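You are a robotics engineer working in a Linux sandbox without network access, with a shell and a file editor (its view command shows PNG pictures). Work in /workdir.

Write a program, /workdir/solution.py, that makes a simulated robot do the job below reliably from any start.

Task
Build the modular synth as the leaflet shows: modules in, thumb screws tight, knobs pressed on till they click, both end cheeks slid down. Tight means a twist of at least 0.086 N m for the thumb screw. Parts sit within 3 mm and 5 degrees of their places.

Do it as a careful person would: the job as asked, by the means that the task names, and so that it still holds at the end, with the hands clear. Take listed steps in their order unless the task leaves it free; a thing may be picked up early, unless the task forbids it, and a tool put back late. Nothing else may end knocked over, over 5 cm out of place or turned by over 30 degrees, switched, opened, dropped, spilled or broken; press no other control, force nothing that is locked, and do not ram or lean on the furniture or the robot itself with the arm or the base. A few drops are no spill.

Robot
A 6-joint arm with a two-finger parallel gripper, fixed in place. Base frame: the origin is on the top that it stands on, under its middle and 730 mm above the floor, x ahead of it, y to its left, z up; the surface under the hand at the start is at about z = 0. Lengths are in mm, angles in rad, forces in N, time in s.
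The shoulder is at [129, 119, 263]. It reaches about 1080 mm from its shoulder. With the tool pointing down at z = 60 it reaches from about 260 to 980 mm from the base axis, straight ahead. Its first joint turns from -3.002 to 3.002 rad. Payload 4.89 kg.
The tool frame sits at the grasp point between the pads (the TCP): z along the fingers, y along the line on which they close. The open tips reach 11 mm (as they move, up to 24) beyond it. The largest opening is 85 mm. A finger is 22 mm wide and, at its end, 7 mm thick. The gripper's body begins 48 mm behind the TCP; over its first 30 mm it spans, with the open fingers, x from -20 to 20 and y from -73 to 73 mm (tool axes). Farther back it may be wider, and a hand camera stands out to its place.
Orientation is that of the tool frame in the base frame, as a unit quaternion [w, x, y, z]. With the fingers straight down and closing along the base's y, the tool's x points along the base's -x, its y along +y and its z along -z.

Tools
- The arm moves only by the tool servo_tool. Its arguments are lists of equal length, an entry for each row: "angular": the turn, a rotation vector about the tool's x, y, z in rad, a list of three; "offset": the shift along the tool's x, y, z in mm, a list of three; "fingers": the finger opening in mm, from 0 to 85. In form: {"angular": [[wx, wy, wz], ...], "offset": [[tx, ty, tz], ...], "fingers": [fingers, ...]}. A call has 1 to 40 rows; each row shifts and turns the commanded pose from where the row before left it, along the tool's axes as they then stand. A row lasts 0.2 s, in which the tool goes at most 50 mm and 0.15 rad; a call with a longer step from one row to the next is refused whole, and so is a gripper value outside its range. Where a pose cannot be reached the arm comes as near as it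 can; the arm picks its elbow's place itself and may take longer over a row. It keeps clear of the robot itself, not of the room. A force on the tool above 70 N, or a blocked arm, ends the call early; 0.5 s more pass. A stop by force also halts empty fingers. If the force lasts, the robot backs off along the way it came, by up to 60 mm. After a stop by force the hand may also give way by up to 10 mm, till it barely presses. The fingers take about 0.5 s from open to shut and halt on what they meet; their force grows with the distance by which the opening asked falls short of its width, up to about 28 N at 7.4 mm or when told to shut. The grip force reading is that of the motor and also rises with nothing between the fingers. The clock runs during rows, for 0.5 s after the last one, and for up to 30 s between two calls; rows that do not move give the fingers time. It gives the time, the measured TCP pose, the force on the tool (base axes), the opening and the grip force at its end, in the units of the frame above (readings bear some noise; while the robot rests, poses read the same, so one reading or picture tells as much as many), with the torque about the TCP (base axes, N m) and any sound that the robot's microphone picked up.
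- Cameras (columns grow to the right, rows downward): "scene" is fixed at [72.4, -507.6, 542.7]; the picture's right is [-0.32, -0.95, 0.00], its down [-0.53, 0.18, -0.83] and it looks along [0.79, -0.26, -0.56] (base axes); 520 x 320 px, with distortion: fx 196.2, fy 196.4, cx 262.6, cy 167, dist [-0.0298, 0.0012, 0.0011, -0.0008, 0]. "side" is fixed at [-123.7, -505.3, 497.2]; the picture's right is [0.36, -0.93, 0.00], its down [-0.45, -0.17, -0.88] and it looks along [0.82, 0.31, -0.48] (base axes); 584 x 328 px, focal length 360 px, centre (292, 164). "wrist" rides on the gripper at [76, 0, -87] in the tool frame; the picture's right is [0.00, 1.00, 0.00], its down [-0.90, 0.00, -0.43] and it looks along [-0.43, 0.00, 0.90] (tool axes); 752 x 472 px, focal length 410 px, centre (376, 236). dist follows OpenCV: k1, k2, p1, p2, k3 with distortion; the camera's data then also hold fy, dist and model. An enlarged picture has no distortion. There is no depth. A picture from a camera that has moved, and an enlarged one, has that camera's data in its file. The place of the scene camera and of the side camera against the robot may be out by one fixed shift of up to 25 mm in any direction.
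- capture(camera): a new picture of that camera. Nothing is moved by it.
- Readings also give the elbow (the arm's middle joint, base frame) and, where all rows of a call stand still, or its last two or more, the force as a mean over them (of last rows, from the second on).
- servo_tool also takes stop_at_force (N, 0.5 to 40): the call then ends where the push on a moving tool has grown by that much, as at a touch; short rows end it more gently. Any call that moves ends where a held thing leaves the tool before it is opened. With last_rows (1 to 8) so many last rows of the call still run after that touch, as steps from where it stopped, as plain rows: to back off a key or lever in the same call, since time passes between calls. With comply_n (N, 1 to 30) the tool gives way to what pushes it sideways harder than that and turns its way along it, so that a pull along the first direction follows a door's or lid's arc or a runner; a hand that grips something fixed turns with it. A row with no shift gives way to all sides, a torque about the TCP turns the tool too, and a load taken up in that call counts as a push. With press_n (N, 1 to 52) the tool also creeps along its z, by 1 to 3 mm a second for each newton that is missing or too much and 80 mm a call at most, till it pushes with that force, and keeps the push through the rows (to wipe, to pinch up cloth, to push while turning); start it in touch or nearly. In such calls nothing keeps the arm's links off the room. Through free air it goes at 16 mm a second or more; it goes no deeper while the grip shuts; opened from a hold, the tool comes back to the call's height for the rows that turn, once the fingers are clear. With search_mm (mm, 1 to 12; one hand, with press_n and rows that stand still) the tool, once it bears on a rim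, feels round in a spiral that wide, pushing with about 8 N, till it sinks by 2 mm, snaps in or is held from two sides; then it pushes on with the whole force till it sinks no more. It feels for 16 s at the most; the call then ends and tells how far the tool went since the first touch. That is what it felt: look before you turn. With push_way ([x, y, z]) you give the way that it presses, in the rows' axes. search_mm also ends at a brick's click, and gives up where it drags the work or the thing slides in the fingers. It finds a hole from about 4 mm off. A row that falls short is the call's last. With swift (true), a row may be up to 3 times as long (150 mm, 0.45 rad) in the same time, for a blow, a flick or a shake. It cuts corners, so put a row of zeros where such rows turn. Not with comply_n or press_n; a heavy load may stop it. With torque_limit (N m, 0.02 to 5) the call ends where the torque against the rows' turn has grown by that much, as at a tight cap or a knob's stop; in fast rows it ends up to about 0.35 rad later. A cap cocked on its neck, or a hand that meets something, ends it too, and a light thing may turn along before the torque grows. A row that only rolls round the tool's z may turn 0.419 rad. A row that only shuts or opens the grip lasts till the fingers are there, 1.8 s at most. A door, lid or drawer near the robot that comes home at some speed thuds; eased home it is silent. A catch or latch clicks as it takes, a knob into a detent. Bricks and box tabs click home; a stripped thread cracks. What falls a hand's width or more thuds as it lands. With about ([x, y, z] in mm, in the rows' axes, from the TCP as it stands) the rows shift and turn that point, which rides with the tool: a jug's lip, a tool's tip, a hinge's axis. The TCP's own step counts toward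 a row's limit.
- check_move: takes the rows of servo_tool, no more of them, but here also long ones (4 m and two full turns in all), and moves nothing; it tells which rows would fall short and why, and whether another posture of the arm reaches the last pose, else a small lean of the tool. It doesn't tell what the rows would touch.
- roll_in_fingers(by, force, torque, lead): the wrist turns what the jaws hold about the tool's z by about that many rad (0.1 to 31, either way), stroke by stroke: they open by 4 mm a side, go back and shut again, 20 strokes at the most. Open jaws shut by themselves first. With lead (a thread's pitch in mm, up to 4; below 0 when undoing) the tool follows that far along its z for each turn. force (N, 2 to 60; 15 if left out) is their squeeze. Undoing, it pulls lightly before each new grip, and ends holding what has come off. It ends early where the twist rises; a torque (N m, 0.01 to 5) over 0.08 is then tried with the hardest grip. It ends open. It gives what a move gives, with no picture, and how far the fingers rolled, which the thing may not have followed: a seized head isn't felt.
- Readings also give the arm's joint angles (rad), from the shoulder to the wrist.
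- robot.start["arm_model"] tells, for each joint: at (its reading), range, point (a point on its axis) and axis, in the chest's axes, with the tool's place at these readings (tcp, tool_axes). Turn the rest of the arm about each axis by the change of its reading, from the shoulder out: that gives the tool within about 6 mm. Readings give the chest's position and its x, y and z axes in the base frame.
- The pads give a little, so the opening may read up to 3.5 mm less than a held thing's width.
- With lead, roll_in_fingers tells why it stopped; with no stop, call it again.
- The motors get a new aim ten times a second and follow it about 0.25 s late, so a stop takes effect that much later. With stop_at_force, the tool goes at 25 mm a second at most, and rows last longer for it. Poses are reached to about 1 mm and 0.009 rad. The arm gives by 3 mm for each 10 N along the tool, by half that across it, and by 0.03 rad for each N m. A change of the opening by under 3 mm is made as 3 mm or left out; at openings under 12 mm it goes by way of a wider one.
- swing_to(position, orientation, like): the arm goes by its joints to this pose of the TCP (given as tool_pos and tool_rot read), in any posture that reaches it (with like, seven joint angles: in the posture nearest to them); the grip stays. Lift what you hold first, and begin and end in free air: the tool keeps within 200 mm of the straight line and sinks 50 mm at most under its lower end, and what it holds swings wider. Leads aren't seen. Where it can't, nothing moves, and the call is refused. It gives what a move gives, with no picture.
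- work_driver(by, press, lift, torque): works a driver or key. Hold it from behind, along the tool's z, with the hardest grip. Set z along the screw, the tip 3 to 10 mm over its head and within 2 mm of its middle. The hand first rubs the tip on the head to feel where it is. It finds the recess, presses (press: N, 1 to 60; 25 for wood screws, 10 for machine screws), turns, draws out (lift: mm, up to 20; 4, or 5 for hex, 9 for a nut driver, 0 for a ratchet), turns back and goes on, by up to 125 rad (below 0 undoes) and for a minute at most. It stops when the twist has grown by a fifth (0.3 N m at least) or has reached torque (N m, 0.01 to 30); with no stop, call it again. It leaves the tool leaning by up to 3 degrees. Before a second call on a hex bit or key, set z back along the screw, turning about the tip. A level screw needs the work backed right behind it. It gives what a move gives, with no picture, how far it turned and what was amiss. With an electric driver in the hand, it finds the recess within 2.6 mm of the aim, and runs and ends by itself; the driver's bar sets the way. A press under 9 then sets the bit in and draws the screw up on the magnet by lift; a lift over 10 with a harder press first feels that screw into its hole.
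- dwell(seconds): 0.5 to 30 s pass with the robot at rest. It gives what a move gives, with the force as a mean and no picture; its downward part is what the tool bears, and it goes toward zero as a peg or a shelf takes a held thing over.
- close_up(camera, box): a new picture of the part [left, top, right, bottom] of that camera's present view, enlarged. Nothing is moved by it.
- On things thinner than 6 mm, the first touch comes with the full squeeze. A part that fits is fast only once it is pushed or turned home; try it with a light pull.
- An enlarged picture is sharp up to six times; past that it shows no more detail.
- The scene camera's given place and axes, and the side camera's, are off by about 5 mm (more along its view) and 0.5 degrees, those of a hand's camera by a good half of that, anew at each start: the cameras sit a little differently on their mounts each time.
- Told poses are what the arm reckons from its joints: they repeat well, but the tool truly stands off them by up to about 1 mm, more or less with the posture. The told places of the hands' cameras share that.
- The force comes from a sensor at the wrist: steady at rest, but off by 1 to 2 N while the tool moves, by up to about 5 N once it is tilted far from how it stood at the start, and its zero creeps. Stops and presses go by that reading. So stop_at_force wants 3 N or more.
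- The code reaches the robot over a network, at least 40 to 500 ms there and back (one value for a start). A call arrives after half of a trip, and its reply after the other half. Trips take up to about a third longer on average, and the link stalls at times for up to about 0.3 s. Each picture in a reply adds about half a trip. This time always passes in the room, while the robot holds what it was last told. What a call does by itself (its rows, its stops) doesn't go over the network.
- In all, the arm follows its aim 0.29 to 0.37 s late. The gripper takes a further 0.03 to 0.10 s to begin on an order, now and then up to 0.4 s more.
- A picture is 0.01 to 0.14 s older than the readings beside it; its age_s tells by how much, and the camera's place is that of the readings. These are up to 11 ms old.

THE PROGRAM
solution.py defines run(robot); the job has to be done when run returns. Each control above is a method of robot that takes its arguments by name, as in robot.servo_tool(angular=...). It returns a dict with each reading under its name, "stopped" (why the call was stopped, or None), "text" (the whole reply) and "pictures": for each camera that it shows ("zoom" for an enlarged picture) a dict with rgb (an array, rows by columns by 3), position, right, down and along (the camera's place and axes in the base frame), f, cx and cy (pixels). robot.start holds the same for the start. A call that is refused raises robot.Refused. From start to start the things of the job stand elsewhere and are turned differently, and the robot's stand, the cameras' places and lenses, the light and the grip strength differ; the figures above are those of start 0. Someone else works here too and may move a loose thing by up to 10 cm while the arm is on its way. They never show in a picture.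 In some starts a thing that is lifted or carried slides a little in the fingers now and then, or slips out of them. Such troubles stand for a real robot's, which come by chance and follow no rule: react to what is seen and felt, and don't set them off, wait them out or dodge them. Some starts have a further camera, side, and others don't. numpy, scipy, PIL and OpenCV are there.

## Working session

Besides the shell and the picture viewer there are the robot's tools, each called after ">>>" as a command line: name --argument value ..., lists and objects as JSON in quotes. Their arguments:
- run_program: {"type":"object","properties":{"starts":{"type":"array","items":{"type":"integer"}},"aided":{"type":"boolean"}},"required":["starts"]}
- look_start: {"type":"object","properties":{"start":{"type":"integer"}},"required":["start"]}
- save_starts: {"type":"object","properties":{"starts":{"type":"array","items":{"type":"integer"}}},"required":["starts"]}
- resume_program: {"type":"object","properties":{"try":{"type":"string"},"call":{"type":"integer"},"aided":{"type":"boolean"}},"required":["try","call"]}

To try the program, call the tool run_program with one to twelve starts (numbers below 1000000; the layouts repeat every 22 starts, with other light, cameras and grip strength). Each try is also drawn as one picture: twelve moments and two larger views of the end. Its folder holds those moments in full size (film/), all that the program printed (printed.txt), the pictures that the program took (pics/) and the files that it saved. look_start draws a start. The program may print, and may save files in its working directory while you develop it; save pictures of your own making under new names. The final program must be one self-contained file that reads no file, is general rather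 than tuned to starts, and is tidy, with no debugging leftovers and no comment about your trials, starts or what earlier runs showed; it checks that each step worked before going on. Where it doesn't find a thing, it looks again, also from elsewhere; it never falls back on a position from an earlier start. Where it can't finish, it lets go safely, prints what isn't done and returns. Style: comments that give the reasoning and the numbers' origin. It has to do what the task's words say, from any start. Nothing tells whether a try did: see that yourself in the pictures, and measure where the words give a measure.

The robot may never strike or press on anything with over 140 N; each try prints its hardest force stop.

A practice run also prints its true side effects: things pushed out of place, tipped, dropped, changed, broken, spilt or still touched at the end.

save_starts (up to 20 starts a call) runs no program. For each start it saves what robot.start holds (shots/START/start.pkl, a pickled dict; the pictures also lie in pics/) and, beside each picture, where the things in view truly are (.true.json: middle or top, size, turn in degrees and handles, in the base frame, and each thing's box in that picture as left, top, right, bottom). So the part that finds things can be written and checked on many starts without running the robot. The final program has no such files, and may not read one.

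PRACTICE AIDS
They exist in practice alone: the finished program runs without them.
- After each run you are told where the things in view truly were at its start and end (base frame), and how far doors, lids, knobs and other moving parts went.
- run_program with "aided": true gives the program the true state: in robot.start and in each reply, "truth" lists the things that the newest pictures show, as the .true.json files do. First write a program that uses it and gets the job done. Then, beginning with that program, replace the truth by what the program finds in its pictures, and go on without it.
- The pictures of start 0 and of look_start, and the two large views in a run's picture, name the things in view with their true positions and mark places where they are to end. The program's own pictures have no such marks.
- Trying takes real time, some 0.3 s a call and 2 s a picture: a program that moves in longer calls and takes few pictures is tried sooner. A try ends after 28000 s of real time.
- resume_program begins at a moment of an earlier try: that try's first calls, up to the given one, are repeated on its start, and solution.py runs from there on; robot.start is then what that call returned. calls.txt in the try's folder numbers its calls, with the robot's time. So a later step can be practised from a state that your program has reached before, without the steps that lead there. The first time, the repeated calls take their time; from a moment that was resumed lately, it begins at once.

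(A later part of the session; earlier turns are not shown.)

```bash
cd /workdir && cat src/60_arm.py; sed -n 1,260p src/70_job.py
```

```text
# ------------------------------------------------------------------------------------------------
# The arm: moves, the gripper and the wrist camera
# ------------------------------------------------------------------------------------------------

class Arm:
    def __init__(self, robot):
        self.robot, self.reading, self.lens = robot, robot.start, Lens()
        # Rows count from the commanded pose, which the arm only follows in steps of 1 mm and
        # 0.009 rad. Keeping track of it stops those steps from adding up.
        self.aimed, self.opening = self.tool, min(self.width, 85.0)
        # What the fingers hold, as a thing in the tool frame, and how wide it was when they closed.
        self.held, self.held_width = None, 0.0
        self.heard = []
        first = Picture(robot.start["pictures"]["wrist"], self.lens, self.tool, self.width)
        self.camera_in_tool, self.optics = inverse(self.tool) @ first.told, (first.size, first.focal)

    @property
    def tool(self):
        w, x, y, z = self.reading["tool_rot"]
        return pose(Rotation.from_quat([x, y, z, w]).as_matrix(), self.reading["tool_pos"])

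    @property
    def joints(self):
        return np.delete(self.reading["joint angles"], 2)

    @property
    def width(self):
        return self.reading["gripper_width"]

    @property
    def carried(self):
        return self.held.at(self.tool @ self.held.frame)

    def call(self, name, aimed=None, **arguments):
        try:
            self.reading = getattr(self.robot, name)(**arguments)
        except self.robot.Refused as refusal:
            raise Trouble(f"{name} was refused: {refusal}") from refusal
        arrived = aimed is not None and not self.reading["stopped"] and "out of reach" not in self.reading["text"]
        # The arm stands within half a step of its commanded pose; any more is an error of the tracking.
        ahead = inverse(self.tool) @ aimed if arrived else pose()
        offset, angular = ahead[:3, 3].clip(-0.6, 0.6), turn_between(pose(), ahead).clip(-0.005, 0.005)
        self.aimed = self.tool @ shift(offset) @ turn(angular)
        self.heard += [row for row in self.reading["text"].splitlines() if row.startswith("heard")]
        # Even a module's panel or a screw's shank would keep the fingers 2 mm apart.
        if self.held is not None and self.width < 1.2:
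            name, self.held = self.held.name, None
            raise Lost(f"the {name} left the fingers")
        return self.reading["stopped"]

    def follow(self, poses, touch=None):
        """Go through the poses. With touch, stop where the push grows by that many N and say if it did."""
        poses = [self.aimed, *poses]
        for first in range(0, len(poses) - 1, 40):
            pairs = list(zip(poses[first:first + 40], poses[first + 1:]))
            stopped = self.call(
                "servo_tool", pairs[-1][1], angular=[turn_between(*pair).tolist() for pair in pairs],
                offset=[(inverse(here) @ there)[:3, 3].tolist() for here, there in pairs],
                fingers=[float(self.opening)] * len(pairs), **({"stop_at_force": touch} if touch else {}))
            if stopped and touch:
                return True
            if stopped:
                raise Blocked(f"a move was stopped: {stopped}")
        if distance(self.tool, poses[-1]) > 12:
            self.aimed = self.tool
            raise Blocked("a move fell short")
        return False

    def along(self, *goals, step=20.0, touch=None):
        """Go in straight lines through the goals, by step mm a row."""
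        legs = zip([self.aimed, *goals], goals)
        return self.follow([row for leg in legs for row in straight(*leg, step)] + [goals[-1]], touch)

    def rise(self, height, step=20.0):
        self.along(shift(height * Z) @ self.aimed, step=step)

    def set_fingers(self, opening):
        self.opening = opening
        self.follow([self.aimed] * 3)

    def picture(self, *things, margin=10.0):
        """A new wrist picture: the whole view, or enlarged so that things and a margin round them fill it."""
        if things:
            size, focal = self.optics
            into = inverse(self.tool @ self.camera_in_tool @ self.lens.error)
            local = np.vstack([apply(into @ thing.frame, thing.shape.points) for thing in things])
            depth = np.maximum(local[:, 2:], 30)
            low, high = (np.clip(pick(size / 2 + focal * (local[:, :2] + side * margin) / depth, axis=0), 0, size)
                         for pick, side in ((np.min, -1), (np.max, 1)))
            # Enlarging shows more detail up to six times.
            half = size / 2 * max(((high - low) / size).max(), 1 / 5.5)
            middle = np.clip((low + high) / 2, half, size - half)
            corners = np.rint(np.r_[middle - half, middle + half]).astype(int).tolist()
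            data = self.robot.close_up(camera="wrist", box=corners)["pictures"]["zoom"]
        else:
            data = self.robot.capture(camera="wrist")["pictures"]["wrist"]
        return Picture(data, self.lens, self.tool, self.width, self.held and self.carried)


# ------------------------------------------------------------------------------------------------
# The job
# ------------------------------------------------------------------------------------------------

class Seat:
    """Where a part ends, in the skiff's frame.

    host is the seat of the module that the part goes into, if any. way lists the points (outward, up)
    by which it goes there: at the first it is about to meet what it fits into, and at the last the
    fingers let go.
    """

    def __init__(self, label, name, shape, frame, host, way):
        self.label, self.name, self.shape, self.frame, self.host, self.way = label, name, shape, frame, host, way


def list_seats():
    """The leaflet's steps in their order."""
    panel = RAIL_TOP + PANEL_THICK
    # A module's can has to pass between the rails, beside pins that end 59 mm up.
    modules = [Seat(f"{name} module", name, MODULE, flat(x, 0, 0, MODULE_SEATED), None,
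                    [(0, 59 - MODULE_SEATED), (0, 0)]) for name, x in zip(MODULES, BAYS)]
    # A tight screw's collar lies on the panel. It stands by itself once its tip is 2 mm into the rail.
    screws = [Seat(f"thumb screw of the {module.name}", "screw", SCREW, flat(x, HOLE_Y, 0, panel - 10), module,
                   [(0, 10), (0, 5.5)]) for module, x in zip(modules, BAYS)]
    # A knob clicks home just above the nut, 11.5 mm down the shaft.
    knobs = [Seat(f"{row} {name}", name, KNOB, flat(x, y, 0, panel + 3.5), module, [(0, 11.5), (0, 4)])
             for name, module, x in zip(KNOBS, modules, BAYS) for row, y in (("rear", SHAFT_Y), ("front", -SHAFT_Y))]
    # A cheek keeps off the rails' ends until the dovetail's tapered top is in its slot, and ends on the
    # floor plate. The inner finger cannot follow it below the panels.
    cheeks = [Seat(f"{end} cheek", "cheek", CHEEK, flat(side * (RAIL_END + CHEEK_HALF + 0.3), 0, yaw, FLOOR_TOP), None,
                   [(1.5, panel - FLOOR_TOP), (1.5, 40), (0, 35), (0, 9)])
              for end, side, yaw in (("left", -1, np.pi), ("right", 1, 0))]
    return modules + screws + knobs + cheeks


# Camera places (x, y, z, yaw, pitch) for an overview: two rows along the table, above the leaflet's
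# top, and two views across it.
STATIONS = ((250, -130, 480, 0, 0.2), (430, -130, 480, 0, 0.2), (610, -130, 480, 0, 0.2), (790, -100, 410, 0, -0.1),
            (830, -200, 400, -1.3, 0), (750, -400, 410, 0, -0.1), (600, -400, 480, 0, 0.2), (420, -400, 480, 0, 0.2),
            (240, -400, 480, 0, 0.2), (400, -130, 480, -1.8, 0.1))
# Each new overview is shifted and turned (x, y, yaw), so that it sees what was hidden before.
DETOURS = ((0, 0, 0), (-50, 50, -0.3), (25, -25, -0.5), (-20, 20, 0.25))
# Views (yaw, pitch, distance) that differ enough to tell the camera's error from the skiff's place.
SKIFF_VIEWS = ((-2.2, 0.1, 280), (-0.9, -0.45, 300), (-0.2, 0.45, 400), (0.9, 0, 240), (2.2, 0.1, 280))

# Where a part lands beside its hole, the aim is shifted by each of these in turn (mm, in the seat's axes).
PROBES = ((0, 0), (0, 0), (1, 0), (-1, 0), (0, 1), (0, -1), (1.3, 1.3), (-1.3, -1.3), (1.3, -1.3), (-1.3, 1.3))

# A screw's tip feels for the panel this far along the rail from its hole.
BESIDE = 7.0

# Mishaps come singly, so a step that has failed this often will not work.
ATTEMPTS = 12

# The wrist's force reading is off by up to 2 N while it moves, so a touch is twice that.
TOUCH = 4.0
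# The task asks for 0.086 N m; the wrist's reading of it wavers by about 0.02.
TIGHT, PITCH = 0.11, 0.7


class Builder:
    def __init__(self, robot):
        self.arm, self.world = Arm(robot), World(Kinematics(robot.start))
        self.seats, self.finished = list_seats(), []
        self.surveys = 0

    # ---- moving and looking ----

    def travel(self, goal, opening=None):
        arm = self.arm
        if opening is not None and arm.held is None:
            arm.opening = opening
        width = arm.held_width if arm.held else arm.opening
        # Still rows give the fingers time to narrow, and at the end they let the arm, which lags by a
        # third of a second, come to rest before a picture.
        narrowing = [arm.aimed] * 3 if arm.width > width + 10 else []
        try:
            arm.follow(narrowing + self.world.route(arm.aimed, arm.joints, goal, width, arm.held) + [goal])
        except Blocked:
            self.world.barred.append(goal)
            raise

    def pictures_from(self, poses, *things):
        """Pictures from those of the poses that the arm can get to."""
        pictures = []
        for tool in poses:
            if self.world.spare(tool, 85, self.world.things(), self.arm.held) >= 10:
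                self.travel(tool, 85.0)
                pictures.append(self.arm.picture(*things, margin=25))
        if len(pictures) < 3:
            raise Trouble("there are too few places to look from")
        return pictures

    def find_view(self, thing, liking, nearest=250):
        """Go to the free place that shows a thing best, and whose line of sight is liked most."""
        for away in nearest * np.array([1, 1.3, 1.7]):
            views = list(self.world.views(thing, away))
            if views:
                return self.travel(max(views, key=lambda view: view[2] + liking(view[1]))[0], 85.0)
        raise Trouble(f"there is no place to look at the {thing.name} from")

    def look_at(self, thing, liking=lambda sight: 0.0, nearest=250):
        self.find_view(thing, liking, nearest)
        return self.arm.picture(thing, margin=14)

    def look_from_both_sides(self, thing, across, slant, nearest=250):
        return [self.look_at(thing, lambda sight: min(side * sight @ across, slant), nearest) for side in (-1, 1)]

    # ---- finding ----

    def survey(self):
        """Find the room, the skiff and all loose parts anew."""
        arm, world = self.arm, self.world
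        x, y, aside = DETOURS[self.surveys % len(DETOURS)]
        self.surveys += 1
        if world.room is None:
            arm.rise(max(380 - arm.tool[2, 3], 0), 40)
        pictures = self.pictures_from(shift(np.add(place, (x, y, 0))) @ downward(yaw + aside, pitch) @ shift(-CAMERA_AT)
                                      for *place, yaw, pitch in STATIONS)
        if world.skiff is None:
            # Most of the middle of the work space is bare table.
            tints = [picture.sample(level(0, 5)[40:85, 25:85], picture.tints) for picture in pictures]
            arm.lens.table = np.nanmedian(tints, axis=(0, 1, 2))
        if world.skiff is None or support(world.assembly, pictures, world.around_assembly()) < SURE:
            self.locate_skiff(pictures)
        survey = Survey(pictures)
        room = Room(survey)
        fixed = [world.skiff, *map(world.seated, world.filled)]
        for thing in fixed:
            survey.strike(thing)
        wanted = world.wanted(self.seats)
        if arm.held:
            wanted.remove(arm.held.name)
        world.strip, world.loose = find_parts(survey, wanted, [room.leaflet, *fixed])
        room.note_clutter(survey)
        world.room = room
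        if world.modules == len(BAYS):
            world.loose[:0] = find_strays(pictures, wanted[:1], world.skiff, world.things())

    def locate_skiff(self, overview):
        """Find the skiff and which way round it stands, and on first sight calibrate the camera on it."""
        arm, world = self.arm, self.world
        survey = Survey(overview)
        room, shape = Room(survey), skiff_with(world.modules)
        worth, skiff = find_skiff(survey, shape)
        if worth < FAINT:
            raise Lost("the skiff was not found")
        survey.strike(skiff)
        room.note_clutter(survey)
        first = world.skiff is None
        world.room, world.skiff, world.strip, world.loose = room, Thing("skiff", SKIFF, skiff.frame), None, []
        top = apply(skiff.frame, RAIL_TOP * Z)
        outward = np.arctan2(top[1], top[0] - 60) - 0.25
        views = [aimed_at(top, outward + yaw, pitch, away) for yaw, pitch, away in SKIFF_VIEWS]
        pictures = self.pictures_from(views, skiff)
        ends = [fit_resting(end, pictures, [], reach=12) for end in (skiff, turned_round(skiff))]
        if first:
            ends = [calibrate(arm.lens, ends[0], pictures, [])]
            ends.append(turned_round(ends[0]))
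        skiff = max(ends, key=lambda end: evidence(end, pictures, []) if world.modules else hole_depth(end, pictures))
        if first:
            skiff = calibrate(arm.lens, skiff, pictures, [])
        if support(skiff, pictures, []) < SURE:
            world.skiff = None if first else world.skiff
            raise Lost("what looked like the skiff is something else")
        world.skiff = world.skiff.at(skiff.frame)

    def inspect(self, part):
        """Look closely at a loose part: is it there, is it what it seemed, and which way round is it?"""
        world, name = self.world, part.name
        others = world.things(but=part)
        if part.shape is CHEEK:
            # The slot shows in a slanting view of a broad face, and the other face is plain.
            pictures = self.look_from_both_sides(part, part.frame[:3, 0], 0.6)
        else:
            pictures = [self.look_at(part)]
        worth, seen = 1.0, part
        if part.shape.flanks:
            # A round thing may have rolled a little.
            middles = part.bulk, colour_middle(name, part.bulk, pictures[0])
            worth, seen = best(find_small(name, x, y, pictures, others) for x, y, _ in middles)
        if seen.shape is KNOB and seen.stage == 1:
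            # Only a look along a knob on its side tells which end has the bore.
            pictures = [self.look_at(seen, lambda sight: abs(sight @ seen.frame[:3, 2]))]
        if worth >= SURE and seen.shape is not SCREW:
            worth, seen = either_end(seen, pictures, others)
        if worth < SURE:
            part.name = "clutter"
            return False
        part.name, part.shape, part.frame = seen.name, seen.shape, seen.frame
        return seen.name == name

    def candidates(self, name):
        """The loose parts that a close look bears out as the kind wanted, the likeliest first.

        There are no more of them than empty seats; any further likeness belongs to something else.
        """
        parts = (part for part in list(self.world.loose) if part.name == name and self.inspect(part))
        return itertools.islice(parts, self.world.wanted(self.seats).count(name))

    # ---- picking up and putting down ----

    def fetch(self, seat):
        """End up holding a part for the seat, in a grasp that can put it there."""
        place = self.world.place_of(seat)
        # At worst another part is moved out of the way, and this one is set down at every stage of RESTS.
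        for _ in range(6):
            blocked = []
            for part in self.candidates(seat.name):
                grasp = self.world.direct_grasp(part, place)
                if grasp:
                    return self.take(part, grasp)
                if self.bring_nearer(part):
                    break
                blocked.append(part)
            else:
                blockers = (other for part in blocked for other in self.world.blockers(part, place))
                if not any(self.inspect(other) and self.bring_nearer(other) for other in blockers):
                    break
        self.world.barred.clear()
        if blocked:
            # The last stretch to a part goes by touch, so a cramped one is worth a try with less room.
            self.world.caution = 0.4
        raise Lost(f"no {seat.name} was found that the hand can get at")

    def bring_nearer(self, part):
        """Move a part to a free place from which it can be taken to its seat. False if there is no way."""
        seat = next((seat for seat in self.seats if seat.name == part.name and seat not in self.world.filled), None)
        plan = seat and self.world.relay(part, self.world.place_of(seat))
        if plan:
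            self.take(part, plan[0])
            self.put_down([plan[1]])
        return bool(plan)

    def take(self, part, grasp):
        arm, world = self.arm, self.world
        self.travel(grasp.hover, grasp.opening)
        pictures, others = [arm.picture(part)], world.things(but=part)
        seen = fit_resting(part, pictures, others, reach=4)
        if merit(seen, pictures, others) < FAINT:
            raise Lost(f"the {part.name} is no longer where it was")
        correction = seen.frame @ inverse(part.frame)
        tool, part.frame = correction @ grasp.tool, seen.frame
        touched = arm.along(between(correction @ grasp.hover, tool, 0.5), tool, step=5, touch=TOUCH)
        if touched and distance(arm.tool, tool) > 2.5:
            self.back_out(grasp, f"the hand met something on its way to the {part.name}")
        arm.set_fingers(0.0)
        # A part that lies askew or has toppled may turn between the pads, and only needs to be held.
        low, high = (7, grasp.width + 9) if grasp.askew or part.stage else (grasp.width - 2.5, grasp.width + 2.5)
        if not low < arm.width < high:
            self.back_out(grasp, f"the fingers closed to {arm.width:.0f} mm on the {part.name}, not {grasp.width:.0f}")
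        world.loose.remove(part)
        arm.held, arm.held_width = grasp.held, min(arm.width, grasp.width)
        arm.along(shift(UNSEAT * Z) @ tool, correction @ grasp.lifted, step=12)

    def back_out(self, grasp, reason):
        """Give up a grasp, and see to it that the next one is different."""
```

```bash
cd /workdir && sed -n 261,530p src/70_job.py; cat dev_tail.py
```

```text
        self.world.barred.append(grasp.tool)
        self.arm.set_fingers(grasp.opening)
        self.arm.along(grasp.hover)
        raise Lost(reason)

    def measure_held(self, picture):
        arm = self.arm
        worth, seen = fit_held(arm.carried, picture.of_carried(), apply(arm.tool, (tip_depth(arm.held_width) - 6) * Z))
        if worth < SURE:
            raise Trouble(f"the {seen.name} does not sit in the fingers as it should")
        arm.held = seen.at(inverse(arm.tool) @ seen.frame)

    def let_go(self):
        arm = self.arm
        part, arm.held = arm.carried, None
        arm.set_fingers(arm.held_width + LET_GO)
        arm.rise(70, 12)
        return part

    def put_down(self, places):
        """Set what is held on the table, in the first of the places that the hand can get to."""
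        arm, world = self.arm, self.world
        for place in places:
            for tool in world.ways_to(place, arm.held, arm.held_width, world.things())[:1]:
                self.travel(shift(30 * Z) @ tool)
                arm.along(shift(-4 * Z) @ tool, step=2, touch=TOUCH)
                world.loose.insert(0, self.let_go().at(place.frame))
                return
        raise Trouble(f"there is no place to put the {arm.held.name} down")

    # ---- building ----

    def refit(self, seat, picture):
        """Refit the skiff, and the module that a seat belongs to."""
        world = self.world
        others = world.around_assembly()
        seen = fit(world.assembly, [picture], others, [[4, 0, 0, 0, 0, 0], [0, 4, 0, 0, 0, 0], [0, 0, 0, 0, 0, 0.02]],
                   world.seated(seat).middle, reach=4)
        if support(seen, [picture], others) < SURE:
            raise Lost("the skiff is no longer where it was")
        world.skiff = world.skiff.at(seen.frame)
        if seat.host:
            module = fit_resting(world.seated(seat.host), [picture], world.things(but=seat.host), reach=1.5)
            world.offsets[seat.host] = inverse(world.skiff.frame) @ module.frame @ inverse(seat.host.frame)

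    def measure_skiff(self, seat):
        """Measure a seat and what the hand holds in one picture, so that they share its errors."""
        arm = self.arm
        picture = arm.picture(self.world.seated(seat.host or seat), *[arm.carried] if arm.held else [], margin=15)
        if arm.held:
            self.measure_held(picture)
        self.refit(seat, picture)

    def measure_hole(self, seat):
        """Where a screw's hole shows, from where it was thought to be, while the tip rests beside it.

        The camera sees a held screw at a flat slant, at which height and distance cannot be told apart.
        With the tip and the hole in one plane, a picture gives the step between them all the same.
        """
        arm, world = self.arm, self.world
        picture = arm.picture(arm.carried, margin=12)
        self.measure_held(picture)
        module, tip = world.seated(seat.host), arm.carried.frame[:3, 3]
        sight, above = tip - picture.eye, apply(inverse(module.frame), tip)[2] - PANEL_TOP
        if abs(above) > 3.5:
            raise Trouble(f"the screw's tip met something {above:.0f} mm above the panel")
        guess = module.at(shift(above * sight / sight[2]) @ module.frame)
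        seen = fit(guess, [picture], world.things(but=seat.host), [[2, 0, 0, 0, 0, 0], [0, 2, 0, 0, 0, 0]], reach=2)
        return seen.middle - module.middle

    def aim(self, seat, offset, near=None):
        """The tool pose, turned like the present one, that has the held part at an offset from its seat."""
        arm, frame = self.arm, self.world.seated(seat).frame @ shift(offset)
        if seat.shape.flanks:
            frame = frame @ turn(yaw_of(inverse(frame) @ (arm.aimed if near is None else near) @ arm.held.frame) * Z)
        return frame @ inverse(arm.held.frame)

    def lower(self, seat, miss):
        """Try to lower the held part into its seat. If it lands on something else, lift it off again."""
        arm, ((outward, meets), *_, (_, last)) = self.arm, seat.way
        arm.along(self.aim(seat, (outward, 0, meets + 5)), step=10, touch=2 * TOUCH)
        self.measure_skiff(seat)
        # A part that ends on something is sent 2 mm farther, so that the touch tells when it is there.
        way = [(outward, meets + 3), *seat.way[:-1], (0, last or -2)]
        stops = [self.aim(seat, (x + miss[0], miss[1], z)) for x, z in way]
        arm.along(stops[0], step=4)
        arm.along(*stops[1:], step=1.5, touch=2.5 * TOUCH)
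        self.measure_held(arm.picture(arm.carried))
        height = (inverse(self.world.seated(seat).frame) @ arm.carried.frame)[2, 3]
        if height > last + 2.5:
            arm.rise(meets + 5 - height, 4)
        return height <= last + 2.5

    def thread(self, seat, miss):
        """Try to stand the held screw in its hole. If it lands on the rim, lift it off again."""
        arm, ((_, meets), (_, last)) = self.arm, seat.way
        arm.along(self.aim(seat, (BESIDE, 0, meets + 5)), step=10, touch=2 * TOUCH)
        if not arm.along(self.aim(seat, (BESIDE, 0, meets - 7)), step=1.5, touch=TOUCH):
            raise Trouble("the screw's tip does not find the panel")
        error, panel = shift(self.measure_hole(seat)), arm.carried.frame[2, 3]
        arm.along(shift(3 * Z) @ arm.aimed, error @ self.aim(seat, (*miss, meets + 3)), step=4)
        arm.along(error @ self.aim(seat, (*miss, last - 1)), step=1.5, touch=1.5 * TOUCH)
        # On the rim of the rail's hole, the tip gets up to 3.2 mm under the panel's top.
        depth = panel - arm.carried.frame[2, 3]
        if depth < 3.9:
            arm.rise(depth + 5, 4)
        return depth >= 3.9

    def insert(self, seat):
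        """Bring the held part into its seat and let go."""
        arm, world = self.arm, self.world
        ways = world.ways_to(world.place_of(seat), arm.held, arm.held_width, world.things())
        if not ways:
            raise Trouble(f"the {seat.name} cannot be put in as it is held")
        outward, meets = seat.way[0]
        self.travel(self.aim(seat, (outward, 0, meets + 40), ways[0]))
        self.measure_skiff(seat)
        attempt = self.thread if seat.shape is SCREW else self.lower
        if not any(attempt(seat, miss) for miss in PROBES):
            raise Trouble(f"the {seat.label} does not go in")
        self.let_go()
        world.filled.append(seat)

    def measure_seated(self, seat):
        """How far above its seat a part is. Raises Lost if it is not there."""
        world = self.world
        self.find_view(world.seated(seat), lambda sight: min(np.hypot(*sight[:2]), 0.7))
        pictures = [self.arm.picture(world.seated(seat.host or seat), margin=25)]
        if seat.host:
            self.refit(seat, pictures[0])
        part, others, rise = world.seated(seat), world.things(but=seat), seat.way[-1][1] / 2
        seen = fit(part.at(shift(rise * Z) @ part.frame), pictures, others,
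                   [[0, 0, rise + 3, 0, 0, 0], [0.5, 0, 0, 0, 0, 0], [0, 0.5, 0, 0, 0, 0]], reach=rise + 3)
        if merit(seen, pictures, others) < FAINT:
            world.filled.remove(seat)
            raise Lost(f"the {seat.label} is not in its place")
        return seen.frame[2, 3] - part.frame[2, 3]

    def hand_over(self, point, opening, rise, yaws):
        """Bring the fingertips, pointing down, to rise mm above a point. Returns their pose at the point."""
        world, things = self.world, self.world.things()
        poses = [shift(point) @ downward(yaw, pitch) @ shift(-tip_depth(opening) * Z)
                 for pitch in (0, -0.15, -0.3) for yaw in yaws]
        free = [tool for tool in poses
                if world.spare_along([shift(up * Z) @ tool for up in (3, 15, rise)], opening, things) >= 0]
        if not free:
            raise Trouble("the hand cannot get at the skiff from above")
        tool = min(free, key=lambda tool: abs(world.kinematics.solve(tool)[5]) + 100 * (1 + tool[2, 2]))
        self.travel(shift(rise * Z) @ tool, opening)
        return tool

    def tighten(self, seat, height):
        """Turn a screw by its head until the twist has risen to TIGHT."""
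        arm, world = self.arm, self.world
        # The tips stay 4 mm above the panel when the screw is down.
        grip = apply(world.seated(seat).frame, (0, 0, 14.5 + height))
        tool = self.hand_over(grip, 28.0, 45, yaw_of(world.skiff.frame) + np.arange(8) * np.pi / 4)
        before = world.seated(seat).frame
        self.measure_skiff(seat)
        tool = shift(world.seated(seat).frame[:3, 3] - before[:3, 3]) @ tool
        if arm.along(shift(20 * Z) @ tool, tool, step=4, touch=TOUCH):
            raise Trouble(f"the hand met something on its way to the {seat.label}")
        stopped = None
        for _ in range(6):
            stopped = stopped or arm.call("roll_in_fingers", by=25, force=15, torque=TIGHT, lead=PITCH)
        arm.opening = arm.width
        arm.rise(60, 15)
        if "torque asked" not in (stopped or ""):
            raise Trouble(f"the {seat.label} did not come tight: {stopped}")

    def press(self, seat, height, force):
        """Push a part down with the closed fingertips."""
        arm, world = self.arm, self.world
        top = apply(world.seated(seat).frame, (0, 0, seat.shape.high[2]))
        tool = self.hand_over(top + max(height, 0) * Z, 0.0, 30, yaw_of(world.skiff.frame) + np.arange(4) * np.pi / 2)
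        arm.along(shift(4 * Z) @ tool, step=8, touch=TOUCH)
        # The arm gives by 0.3 mm for each newton.
        arm.along(shift(-(max(height, 0) + 0.3 * force + 4) * Z) @ tool, step=1.5, touch=force)
        arm.along(shift(40 * Z) @ tool, step=15)

    def finish(self, seat, sounds):
        """Do what a part needs after it is let go, and check that it is home."""
        arm = self.arm
        height = self.measure_seated(seat)
        for force in (22, 28, 34):
            if seat.shape is SCREW:
                self.tighten(seat, height)
            elif seat.shape is KNOB or height > 1.5:
                self.press(seat, height, force)
            else:
                return
            height = self.measure_seated(seat)
            if height < 1.5 and (seat.shape is not KNOB or any("snap" in sound for sound in arm.heard[sounds:])):
                return
        raise Trouble(f"the {seat.label} is not home: it stands {height:.1f} mm high")

    def withdraw(self):
        """Back off upward from wherever a step broke off. No plan is needed for the way just come."""
        arm = self.arm
        with contextlib.suppress(Trouble):
            arm.along(shift(np.clip(200 - arm.tool[2, 3], 0, 70) * Z) @ arm.aimed, step=5, touch=3 * TOUCH)

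    def unburden(self, seat):
        """Set down what is held, if possible so that it can be taken straight to its seat again."""
        part, world = self.arm.carried, self.world
        stopovers = world.stopovers(part.shape, RESTS[part.shape][0][0], world.free_spots(None))
        good = (stopover for stopover in stopovers if world.leads_on(part, world.place_of(seat), stopover))
        self.put_down(itertools.chain(good, world.last_resorts(part)))

    def build(self, seat):
        """One step of the leaflet. After a mishap, everything is looked for anew."""
        arm, world, sounds, trouble = self.arm, self.world, len(self.arm.heard), None
        for _ in range(ATTEMPTS):
            try:
                if trouble or world.skiff is None:
                    self.survey()
                # A fresh grasp is the cure for a part that sits badly in the fingers.
                if arm.held and not isinstance(trouble, Lost):
                    self.unburden(seat)
                if seat not in world.filled:
                    if arm.held is None:
                        self.fetch(seat)
                    sounds = len(arm.heard)
                    self.insert(seat)
                self.finish(seat, sounds)
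                self.finished.append(seat)
                world.barred, world.caution = [], 1.0
                return
            except Trouble as latest:
                trouble = latest
                print(f"{seat.label}: {trouble}")
                self.withdraw()
        raise Trouble(f"giving up on the {seat.label}")

    def review(self):
        """Look over the whole synth, and name each seat whose part does not show in it."""
        world = self.world
        pictures = self.look_from_both_sides(world.assembly, world.skiff.frame[:3, 1], 0.3, 330)
        for seat in self.seats:
            part, others = world.seated(seat), world.things(but=seat)
            if max(support(fit_resting(part, [picture], others, 2), [picture], others) for picture in pictures) < SURE:
                yield seat

    def work(self):
        for seat in self.seats:
            self.build(seat)
        for seat in self.review():
            self.finished.remove(seat)
            self.build(seat)

    def leave(self):
        """End with empty hands, clear of the work."""
        if self.arm.held:
            self.put_down(self.world.last_resorts(self.arm.carried))
        self.travel(HUB, 85.0)


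def run(robot):
    builder = Builder(robot)
    for stage in (builder.work, builder.leave):
        try:
            stage()
        except Trouble as trouble:
            print(trouble)
    left = [seat.label for seat in builder.seats if seat not in builder.finished]
    print("Not done: " + ", ".join(left) if left else "The synth is built.")


# ======================= DEV HARNESS (not in the final program) =======================
import pickle, io, base64, time, traceback, zlib
np.set_printoptions(precision=1, suppress=True, linewidth=200)
_SH = dict(SKIFF=SKIFF, MODULE=MODULE, CHEEK=CHEEK, SCREW=SCREW, KNOB=KNOB, STRIP=STRIP, LEAFLET=LEAFLET, **{f'sk{i}': skiff_with(i) for i in range(5)})
_D = dict(calls=0, pics=0, depth=0, t=0., events=[], truth=None, b=None)
_F = open('log.txt', 'w')
def _log(*a): print(f"{_D['calls']:4d} p{_D['pics']:<3d} {_D['t']:6.0f} " + ' ' * _D['depth'], *a, file=_F, flush=True)
def _enc(o):
    b = _D['b']
    if isinstance(o, Thing): return ('T', o.name, next((k for k, v in _SH.items() if v is o.shape), None), o.frame)
    if isinstance(o, Seat): return ('S', b.seats.index(o))
    if isinstance(o, Picture): return ('P', o.index, o.tool, o.opening_, [_enc(t) for t in o.blinds[1:]])
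    if isinstance(o, (list, tuple)): return [_enc(x) for x in o]
    return o
def _dec(o, b):
    if isinstance(o, tuple) and o[0] == 'T': return Thing(o[1], _SH.get(o[2], SKIFF), o[3])
    if isinstance(o, tuple) and o[0] == 'S': return b.seats[o[1]]
    if isinstance(o, list): return [_dec(x, b) for x in o]
    return o
def _snap(b):
    w = b.world
    return dict(lens=dict(b.arm.lens.__dict__), held=_enc(b.arm.held), held_width=b.arm.held_width, opening=b.arm.opening, surveys=b.surveys, finished=_enc(b.finished), cam=b.arm.camera_in_tool, focal=b.arm.optics,
                room=w.room and {k: _enc(v) for k, v in w.room.__dict__.items()}, offsets=[(_enc(k), v) for k, v in w.offsets.items()], kin=dict(w.kinematics.__dict__),
                world={k: _enc(getattr(w, k)) for k in ('skiff', 'strip', 'loose', 'filled')})
def _restore(b, s):
    w = b.world; b.arm.lens.__dict__.update(s['lens']); b.arm.held = _dec(s['held'], b); b.arm.held_width = s['held_width']; b.arm.opening = s['opening']; b.surveys = s['surveys']; b.finished = _dec(s['finished'], b)
    b.arm.camera_in_tool = s['cam']; b.arm.optics = s['focal']; w.kinematics.__dict__.update(s['kin'])
    if s['room']: w.room = Room.__new__(Room); w.room.__dict__.update({k: _dec(v, b) for k, v in s['room'].items()})
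    for k, v in s['offsets']: w.offsets[_dec(k, b)] = v
    for k, v in s['world'].items(): setattr(w, k, _dec(v, b))
def _say(o):
    if isinstance(o, Thing):
        f = o.frame; return f"<{o.name} {o.middle} yaw {yaw_of(f) / DEG:.1f} z{np.round(f[:3, 2], 2).tolist()}>" if abs(f[2, 2]) < .9999 else f"<{o.name} {o.middle} yaw {yaw_of(f) / DEG:.1f}>"
    if isinstance(o, Seat): return o.label
    if isinstance(o, tuple) and len(o) == 2: return str(o)
    if isinstance(o, Grasp): return f"grasp(tilt {np.arccos(min(1, -o.tool[2, 2])) / DEG:.0f} w{o.width} o{o.opening} askew {o.askew})"
    if isinstance(o, (float, np.floating)): return f"{o:.2f}"
    if isinstance(o, (bool, int, str)) or o is None: return str(o)
    return '.'
_TR = {}; _REAL = collections.Counter()
def _odd(T):
    for t in T or []:
        k = (t['name'], tuple(np.round(np.array(t['centre']) / 6)))
        tl = t.get('tilt') or 0
        if k not in _TR and (8 < tl if 'screw' not in t['name'] else 8 < tl < 80 or tl > 100): _log('ODD', t['name'], t['centre'], t['yaw'], tl)
        _TR[k] = 1
class _Proxy:
    def __init__(s, r): s._r = r; s.start = r.start; s.Refused = r.Refused
    def __getattr__(s, n):
        def f(**k):
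            w0 = time.time(); r = getattr(s._r, n)(**k); _REAL[n] += time.time() - w0; _D['calls'] += 1; _D['t'] = r.get('t', _D['t'])
            if r.get('pictures'): _D['pics'] += 1; _D['truth'] = r.get('truth'); _odd(r.get('truth'))
            else:
                extra = [l for l in r['text'].splitlines() if l.startswith(('heard', 'fingers rolled', 'out of reach'))]
                _log(f"~{n[:5]} n{len(k.get('fingers', []))} f{k.get('stop_at_force', '')} -> {r['tool_pos']} w{r['gripper_width']} F{r['force']}", (r['stopped'] or '')[:70], *extra)
            return r
        return f
_pinit = Picture.__init__
def _pi(s, data, lens, tool, opening, *a): _pinit(s, data, lens, tool, opening, *a); s.index = _D['pics']; s.opening_ = opening
Picture.__init__ = _pi
def _wrap(cls, name):
    f = getattr(cls, name)
    def g(s, *a, **k):
        if name in ('build', 'insert', 'finish', 'take') and _D['b']:
            open(f"state_{_D['calls']:04d}_{name}.pkl", 'wb').write(zlib.compress(pickle.dumps(_snap(_D['b'])))) if name == 'build' else None
        _log(name, *map(_say, a)); _D['depth'] += 1; t0 = time.process_time()
        try:
            r = f(s, *a, **k)
            if name == 'survey':
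                _log('lens', s.arm.lens.error[:3, 3], 'skiff', _say(s.world.skiff), 'far', s.world.room.far, 'leaflet', s.world.room.leaflet.frame[:2, 3]); _log('loose', ' '.join(f"{p.name}{np.round(p.middle[:2]).astype(int).tolist()}{'s%d' % p.stage if p.stage else ''}" for p in s.world.loose))
            if name == 'measure_held': _log('held', s.arm.held.frame[:3, 3], np.round(s.arm.held.frame[:3, 2], 3).tolist(), _say(s.arm.carried), _true(s.arm.carried))
            if name == 'refit': _log('skiff', _say(s.world.skiff), 'seat', _say(s.world.seated(a[0])))
            if name == 'measure_hole': _log('hole', r)
            if name in ('thread', 'lower'): _log('->', r, 'height', f"{(inverse(s.world.seated(a[0]).frame) @ s.arm.carried.frame)[2, 3]:.1f}")
            if name == 'inspect': _log('->', r, _say(a[0]), _true(a[0]))
            if name == 'measure_seated': _log('->', _say(r), _true(s.world.seated(a[0])))
            return r
        except Trouble as e:
            if not hasattr(e, 'seen'): e.seen = 1; _log('!!!', type(e).__name__, e)
            raise
        finally: _D['depth'] -= 1
    setattr(cls, name, g)
def _true(th):
    T = [t for t in _D['truth'] or [] if th.name in t['name']]
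    if not T: return ''
    t = min(T, key=lambda t: np.linalg.norm(np.array(t['centre']) - th.middle)); return f"TRUE {t['centre']} yaw {t['yaw']} tilt {t.get('tilt')}"
for _n in _WRAP:
    if hasattr(Builder, _n): _wrap(Builder, _n)
def _spy(name):
    f = globals()[name]
    def g(thing, pictures, others):
        r = f(thing, pictures, others); who = traceback.extract_stack(limit=2)[0].name
        if hasattr(Builder, who) and 1:
            _log(f"{name} {r:.2f} in {who}"); _D['events'].append((who, name, r, _enc(thing), _enc(pictures), _enc(others), dict(pictures[0].lens.__dict__)))
        return r
    globals()[name] = g
_spy('support'); _spy('merit')
_bo = best_of
def best_of(guesses, pictures, others, *a, **k):
    r = _bo(guesses, pictures, others, *a, **k)
    if len(pictures) < 4: _log(f"best_of {r[0]:.2f} {r[1].name}"); _D['events'].append(('inspect', 'merit', r[0], _enc(r[1]), _enc(pictures), _enc(others), dict(pictures[0].lens.__dict__)))
    return r
_fh = fit_held
def fit_held(thing, picture, pads):
    r = _fh(thing, picture, pads); _log(f"fit_held {r[0]:.2f} moved {distance(r[1].frame, thing.frame):.1f} {np.linalg.norm(turn_between(r[1].frame, thing.frame)) / DEG:.1f}deg"); _D['events'].append(('held', 'support', r[0], _enc(r[1]), _enc([picture]), [], dict(picture.lens.__dict__))); return r
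_ee = either_end
def either_end(part, pictures, others):
    r = _ee(part, pictures, others); _log(f"either_end {r[0]:.2f} {_say(r[1])} stage {r[1].stage}"); _D['events'].append(('either', 'merit', r[0], _enc(r[1]), _enc(pictures), _enc(others), dict(pictures[0].lens.__dict__))); return r
_binit = Builder.__init__
def _bi(s, robot):
    if _STATE:
        st = pickle.loads(zlib.decompress(base64.b64decode(_STATE))); robot.start = dict(robot.start, **pickle.loads(base64.b64decode(_START)))
    _binit(s, robot); _D['b'] = s
    if _STATE: _restore(s, st)
    if _ONLY: s.seats[:] = s.seats[:_ONLY]
Builder.__init__ = _bi
_build = Builder.build
def _b2(s, seat, *a):
    if _STATE and seat in s.finished and not _D.get('begun'): return
    _D['begun'] = 1
    return _build(s, seat, *a)
Builder.build = _b2
_run = run
def run(robot):
    t0 = time.time()
    try: _run(_Proxy(robot))
    except Exception: _log(traceback.format_exc()); print(traceback.format_exc()[-900:])
    finally:
        pickle.dump(_D['events'], open('events.pkl', 'wb')); print(f"calls {_D['calls']} pics {_D['pics']} t {_D['t']:.0f} real {time.time() - t0:.0f} cpu {time.process_time():.0f} from {time.strftime('%H:%M', time.gmtime(t0))}"); _log({k: round(v) for k, v in _REAL.items()})
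```

```bash
cd /workdir && cat lg.sh ed.py; ls runs | tail -15; for r in 62 66 61; do echo == $r; grep -n '!!!\|ODD' runs/029_start$r/log.txt | cut -c1-170 | head -20; done
```

```text
#!/bin/bash
# lg.sh run from to  : compact log by call numbers
awk -v a=$2 -v b=$3 '$1>=a && $1<=b' /workdir/runs/$1/log.txt | grep -v -E 'measure_held \.|measure_skiff [a-z]|hand_over|let_go$|loose |yellow knob$' | sed -e 's/stopped in row \([0-9]*\): the force.*aske/TOUCH r\1/' -e 's/  */ /g' | cut -c1-${4:-170}
def sub(f,a,b,n=1):
    f='/workdir/src/'+f; s=open(f).read(); assert a in s,(f,a); open(f,'w').write(s.replace(a,b,n))
def cut(f,a,b,new):
    f='/workdir/src/'+f; s=open(f).read(); i=s.index(a); j=s.index(b,i) if b else len(s); open(f,'w').write(s[:i]+new+s[j:])
G,SH,FI,SU,PL,AR,JO='10_geometry.py','20_shapes.py','30_fit.py','40_survey.py','50_plan.py','60_arm.py','70_job.py'
027_start55
027_start56
028_start50
029_start57
029_start58
029_start59
029_start60
029_start61
029_start62
029_start63
029_start64
029_start65
029_start66
029_start67
029_start68
== 62
16:  22 p10      34     !!! Blocked a move fell short
38:  53 p25      82     !!! Lost what looked like the skiff is something else
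59:  74 p35     145    !!! Lost no oscillator was found that the hand can get at
98: 108 p48     246    !!! Lost no oscillator was found that the hand can get at
137: 142 p61     348    !!! Lost no oscillator was found that the hand can get at
176: 176 p74     447    !!! Lost no oscillator was found that the hand can get at
198: 197 p84     507    !!! Lost no oscillator was found that the hand can get at
224: 222 p96     613      !!! Lost the oscillator is no longer where it was
241: 244 p106    650     !!! Blocked a move fell short
263: 275 p121    698     !!! Lost what looked like the skiff is something else
285: 296 p131    759    !!! Lost no oscillator was found that the hand can get at
307: 319 p142    853    !!! Lost no oscillator was found that the hand can get at
310: 320 p142    855   !!! Trouble giving up on the oscillator module
== 66
80:  57 p23     147    !!! Lost the filter left the fingers
119:  91 p36     256    !!! Lost no filter was found that the hand can get at
140: 112 p46     324    !!! Lost no filter was found that the hand can get at
179: 146 p59     430    !!! Lost no filter was found that the hand can get at
202: 169 p70     501    !!! Lost no filter was found that the hand can get at
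225: 192 p81     601    !!! Lost no filter was found that the hand can get at
246: 213 p91     698    !!! Lost no filter was found that the hand can get at
269: 236 p102    768    !!! Lost no filter was found that the hand can get at
292: 259 p113    868    !!! Lost no filter was found that the hand can get at
315: 282 p124    968    !!! Lost no filter was found that the hand can get at
340: 305 p135   1071      !!! Lost the filter is no longer where it was
363: 328 p146   1144    !!! Lost no filter was found that the hand can get at
366: 329 p146   1177   !!! Trouble giving up on the filter module
== 61
550: 259 p72     871    !!! Trouble the thumb screw of the envelope does not go in
555: 262 p73     880    ODD thumb screw [248.0, -98.0, 355.0] 177.0 58
557: 264 p74     882    ODD thumb screw [429.0, -96.0, 354.0] 176.0 58
559: 266 p75     884    ODD thumb screw [609.0, -95.0, 353.0] 176.0 58
561: 268 p76     887    ODD thumb screw [823.0, -75.0, 303.0] 172.0 40
563: 270 p77     890    ODD thumb screw [779.0, -225.0, 285.0] 98.0 46
565: 272 p78     893    ODD thumb screw [782.0, -376.0, 303.0] 172.0 40
567: 274 p79     896    ODD thumb screw [598.0, -366.0, 353.0] 176.0 58
569: 276 p80     898    ODD thumb screw [418.0, -366.0, 354.0] 176.0 58
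571: 278 p81     900    ODD thumb screw [238.0, -366.0, 355.0] 176.0 58
573: 280 p82     904    ODD thumb screw [318.0, -136.0, 361.0] 71.0 52
580: 281 p82     929     !!! Lost the screw left the fingers
585: 284 p83     937    ODD thumb screw [402.0, -192.0, 6.0] -100.0 65
642: 317 p95    1024     !!! Blocked a move was stopped: stopped in row 2: the arm was blocked (forearm on something outside); the commanded pose is now the measured one
905: 445 p127   1431    !!! Trouble the thumb screw of the amplifier does not go in
910: 448 p128   1439    ODD thumb screw [304.0, -132.0, 354.0] -140.0 58
912: 450 p129   1441    ODD thumb screw [484.0, -131.0, 353.0] -140.0 58
914: 452 p130   1443    ODD thumb screw [664.0, -131.0, 351.0] -140.0 56
916: 454 p131   1446    ODD thumb screw [879.0, -101.0, 302.0] -149.0 39
918: 456 p132   1449    ODD thumb screw [851.0, -276.0, 283.0] 139.0 42
```

```bash
cd /workdir && sed -n 1,100p runs/029_start62/log.txt | sed -e 's/  */ /g' | cut -c1-330; ls runs/029_start62 | head -20
```

```text
 0 p0 0 build oscillator module
 0 p0 0 survey
 1 p0 2 ~servo n5 f -> [485.5, -33.2, 379.5] w85.2 F[0.1, -0.3, -0.6] 
 2 p0 4 ~servo n7 f -> [307.7, -130.1, 379.3] w85.2 F[1.2, -0.2, -1.1] 
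 4 p1 6 ~servo n6 f -> [488.1, -130.0, 379.0] w85.2 F[0.0, -0.3, -1.0] 
 6 p2 9 ~servo n6 f -> [667.8, -129.9, 379.2] w85.2 F[-0.2, -0.2, -0.1] 
 8 p3 11 ~servo n6 f -> [874.8, -100.4, 331.1] w85.2 F[-0.8, 0.5, -0.5] 
 10 p4 14 ~servo n11 f -> [850.5, -273.8, 312.5] w85.2 F[0.0, -0.2, -0.8] 
 12 p5 18 ~servo n11 f -> [834.6, -400.2, 330.2] w85.2 F[-0.2, 0.4, 0.1] 
 14 p6 20 ~servo n6 f -> [657.3, -400.1, 380.0] w85.2 F[0.8, -0.2, -0.9] 
 16 p7 22 ~servo n6 f -> [477.7, -399.3, 379.7] w85.2 F[0.1, -0.4, -1.1] 
 18 p8 25 ~servo n6 f -> [297.4, -399.4, 379.3] w85.2 F[0.8, -0.2, -0.5] 
 20 p9 28 ~servo n14 f -> [385.0, -195.4, 385.8] w85.2 F[0.4, -0.2, -0.6] 
 21 p10 28 locate_skiff .
 22 p10 34 ~servo n11 f -> [102.3, -237.8, 340.7] w85.2 F[0.6, 0.8, 0.5] out of reach, approached as far as the arm can: row 9 (row 9: the arm would meet the robot's body; short by 11.0 mm and 0.017 rad)
 22 p10 34 !!! Blocked a move fell short
 22 p10 34 withdraw
 23 p10 35 ~servo n1 f12.0 -> [102.4, -237.9, 340.7] w85.2 F[0.9, 0.8, 0.2] 
 23 p10 35 survey
 24 p10 38 ~servo n12 f -> [254.2, -97.1, 379.2] w85.2 F[0.1, -0.4, -0.7] 
 26 p11 41 ~servo n6 f -> [434.6, -97.1, 379.0] w85.2 F[0.0, 0.0, -0.8] 
 28 p12 43 ~servo n6 f -> [614.3, -96.4, 379.3] w85.2 F[0.1, -0.8, -1.2] 
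 30 p13 45 ~servo n6 f -> [820.9, -74.7, 331.1] w85.2 F[0.1, 0.4, 0.6] 
 32 p14 49 ~servo n11 f -> [777.5, -226.3, 312.4] w85.2 F[0.2, 0.4, -1.0] 
 34 p15 52 ~servo n11 f -> [780.9, -374.1, 330.9] w85.2 F[0.3, 0.9, -0.6] 
 36 p16 55 ~servo n6 f -> [604.5, -367.2, 379.0] w85.2 F[0.4, -0.8, -1.4] 
 38 p17 57 ~servo n6 f -> [425.3, -367.0, 378.9] w85.2 F[1.1, -0.2, -0.8] 
 40 p18 59 ~servo n6 f -> [244.9, -367.3, 379.1] w85.2 F[1.1, -0.2, -0.3] 
 42 p19 63 ~servo n14 f -> [316.0, -138.4, 385.4] w85.2 F[1.1, -0.1, 0.5] 
 43 p20 63 support 0.20 in survey
 43 p20 63 locate_skiff .
 44 p20 69 ~servo n10 f -> [591.1, -239.0, 232.4] w85.2 F[-0.4, 0.6, -0.2] 
 46 p21 73 ~servo n12 f -> [605.0, -140.0, 229.0] w85.2 F[-0.7, -0.3, -1.0] 
 48 p22 76 ~servo n10 f -> [669.8, -307.1, 335.4] w85.2 F[1.3, 0.6, -0.1] 
 50 p23 79 ~servo n10 f -> [615.4, -231.7, 195.2] w85.2 F[0.5, 0.0, -0.7] 
 52 p24 82 ~servo n11 f -> [607.1, -218.5, 233.1] w85.2 F[-0.3, 0.3, -1.3] 
 53 p25 82 support 0.30 in locate_skiff
 53 p25 82 !!! Lost what looked like the skiff is something else
 53 p25 82 withdraw
 54 p25 84 ~servo n1 f12.0 -> [607.1, -218.6, 233.0] w85.2 F[0.0, 0.0, -1.3] 
 54 p25 84 survey
 55 p25 88 ~servo n16 f -> [325.4, -182.5, 378.7] w85.2 F[0.6, -0.2, -1.3] 
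 57 p26 90 ~servo n6 f -> [506.1, -183.0, 379.3] w85.2 F[-0.3, 0.3, -0.7] 
 59 p27 93 ~servo n6 f -> [685.3, -182.6, 379.6] w85.2 F[0.4, 0.0, 0.0] 
 61 p28 95 ~servo n6 f -> [888.7, -165.0, 331.1] w85.2 F[0.3, 0.0, 0.0] 
 63 p29 98 ~servo n11 f -> [837.7, -299.0, 313.3] w85.2 F[0.4, 0.2, -0.3] 
 65 p30 102 ~servo n11 f -> [675.2, -453.0, 378.9] w85.2 F[1.4, -0.3, -0.6] 
 67 p31 104 ~servo n6 f -> [495.0, -453.1, 379.4] w85.2 F[1.2, 0.5, -0.9] 
 69 p32 106 ~servo n6 f -> [315.4, -452.9, 379.1] w85.2 F[1.3, -0.2, -0.8] 
 71 p33 110 ~servo n15 f -> [380.0, -205.5, 385.6] w85.2 F[0.3, 0.2, -0.4] 
 72 p34 110 support 0.41 in survey
 72 p34 110 lens [0. 0. 0.] skiff <skiff [ 606.2 -234.6 26. ] yaw 0.1> far 1036.0 leaflet [ 608.2 -449.5]
 72 p34 110 loose envelope[868, -296]s2 amplifier[396, -157]s2 oscillator[515, -70] filter[765, -19] cheek[815, -402]s2 cheek[814, -401] red knob[772, -202] screw[448, -324]s1 white knob[780, -352]s1 blue knob[774, -265] screw[661, -132] screw[908, -507] white knob[304, -139] yellow knob[309, -369] yellow knob[664, -420] red kno
 72 p34 110 fetch oscillator module
 72 p34 110 inspect <oscillator [515.1 -69.9 23.8] yaw 158.6>
 73 p34 145 ~servo n17 f -> [527.9, -71.5, 176.2] w85.2 F[0.2, -0.1, -0.5] 
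 74 p35 145 either_end 0.27 <oscillator [517.5 -70.5 23.8] yaw -21.3> stage 0
 74 p35 145 -> False <clutter [515.1 -69.9 23.8] yaw 158.6> 
 74 p35 145 !!! Lost no oscillator was found that the hand can get at
 74 p35 145 withdraw
 75 p35 147 ~servo n6 f12.0 -> [528.4, -71.5, 200.3] w85.2 F[-0.7, 0.3, -1.0] 
 75 p35 147 survey
 76 p35 150 ~servo n9 f -> [286.2, -95.4, 380.2] w85.2 F[0.1, -0.2, -0.6] 
 78 p36 152 ~servo n6 f -> [466.0, -95.5, 380.0] w85.2 F[0.7, 0.1, -0.7] 
 80 p37 154 ~servo n6 f -> [646.3, -94.9, 379.5] w85.2 F[0.3, 0.1, -0.5] 
 82 p38 157 ~servo n6 f -> [851.3, -58.7, 331.6] w85.2 F[0.2, 0.5, 0.4] 
 84 p39 160 ~servo n11 f -> [847.8, -246.4, 313.7] w85.2 F[0.3, 1.6, -0.9] 
 86 p40 163 ~servo n11 f -> [811.5, -359.1, 331.2] w85.2 F[0.0, 0.7, 0.5] 
 88 p41 166 ~servo n6 f -> [635.3, -365.4, 379.1] w85.2 F[0.4, 0.6, -0.3] 
 90 p42 168 ~servo n6 f -> [455.7, -365.5, 379.7] w85.2 F[0.6, -0.1, -0.8] 
 92 p43 170 ~servo n6 f -> [275.7, -364.8, 379.7] w85.2 F[1.0, -0.6, -1.4] 
 94 p44 174 ~servo n14 f -> [381.4, -176.7, 386.6] w85.2 F[0.6, 0.1, -0.2] 
 95 p45 174 support 0.38 in survey
 95 p45 174 lens [0. 0. 0.] skiff <skiff [ 606.2 -234.6 26. ] yaw 0.1> far 1042.0 leaflet [ 612.7 -446.9]
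 95 p45 174 loose filter[519, -67]s2 amplifier[773, -16]s2 envelope[408, -153]s2 cheek[816, -403] oscillator[872, -296]s2 yellow knob[667, -421] blue knob[303, -218] red knob[359, -432] white knob[48, -454]s1 cheek[382, -326]s2 screw[450, -322]s1 screw[910, -508] white knob[782, -353] red knob[776, -201] white knob[128, -530]s1 
 95 p45 174 fetch oscillator module
 95 p45 174 inspect <oscillator [ 871.9 -295.9 23.7] yaw -167.6>
 96 p45 209 ~servo n17 f -> [884.6, -299.5, 175.5] w85.2 F[-0.4, -0.2, -0.8] 
 97 p46 209 either_end 0.80 <oscillator [ 868.6 -297.7 23.7] yaw -167.3> stage 2
 97 p46 209 -> True <oscillator [ 868.6 -297.7 23.7] yaw -167.3> TRUE [518.0, -63.0, 24.0] yaw -22.0 tilt 0
 97 p46 209 bring_nearer <oscillator [ 868.6 -297.7 23.7] yaw -167.3>
 97 p46 209 take <oscillator [ 868.6 -297.7 23.7] yaw -167.3> grasp(tilt 0 w50.30000000000007 o66.30000000000007 askew False)
 98 p46 219 ~servo n12 f -> [867.8, -297.5, 133.7] w66.0 F[0.2, 0.4, -0.2] 
 99 p47 219 merit 0.86 in take
 100 p47 224 ~servo n19 f4.0 -> [863.5, -295.7, 48.1] w66.0 F[0.4, 0.6, 0.4] 
 101 p47 226 ~servo n3 f -> [864.2, -295.9, 52.4] w12.0 F[0.8, 0.0, 5.7] 
 102 p47 228 ~servo n8 f -> [863.5, -295.6, 128.3] w12.0 F[-0.1, 1.2, -1.9] 
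 102 p47 228 put_down .
 103 p47 234 ~servo n26 f -> [887.8, -157.2, 77.3] w12.0 F[-2.3, 1.9, 2.2] 
 104 p47 238 ~servo n18 f4.0 -> [888.8, -157.7, 50.5] w12.0 F[-1.4, 2.0, 3.8] stopped in row 17: the force on the tool changed by as much as was ask
 104 p47 238 let_go
 105 p47 240 ~servo n3 f -> [887.7, -157.6, 50.7] w20.0 F[-1.5, 2.7, 3.8] 
 106 p47 242 ~servo n7 f -> [887.6, -157.8, 120.8] w20.0 F[-1.2, 2.3, 2.5] 
 106 p47 242 inspect <oscillator [ 905.5 -161.2 20.9] yaw -10.1 z[0.7, -0.12, -0.7]>
 107 p47 246 ~servo n16 f -> [918.3, -163.5, 173.9] w85.2 F[-0.3, 0.6, -0.7] 
 108 p48 246 either_end 0.14 <oscillator [ 904.2 -163.8 20.9] yaw -9.9 z[0.7, -0.12, -0.7]> stage 2
 108 p48 246 -> False <clutter [ 905.5 -161.2 20.9] yaw -10.1 z[0.7, -0.12, -0.7]> 
 108 p48 246 !!! Lost no oscillator was found that the hand can get at
 108 p48 246 withdraw
 109 p48 248 ~servo n7 f12.0 -> [918.8, -163.7, 198.9] w85.2 F[-0.4, 0.4, -0.4] 
calls.txt
events.pkl
film
film.png
log.txt
pics
printed.txt
solution.py
state_0000_build.pkl
```

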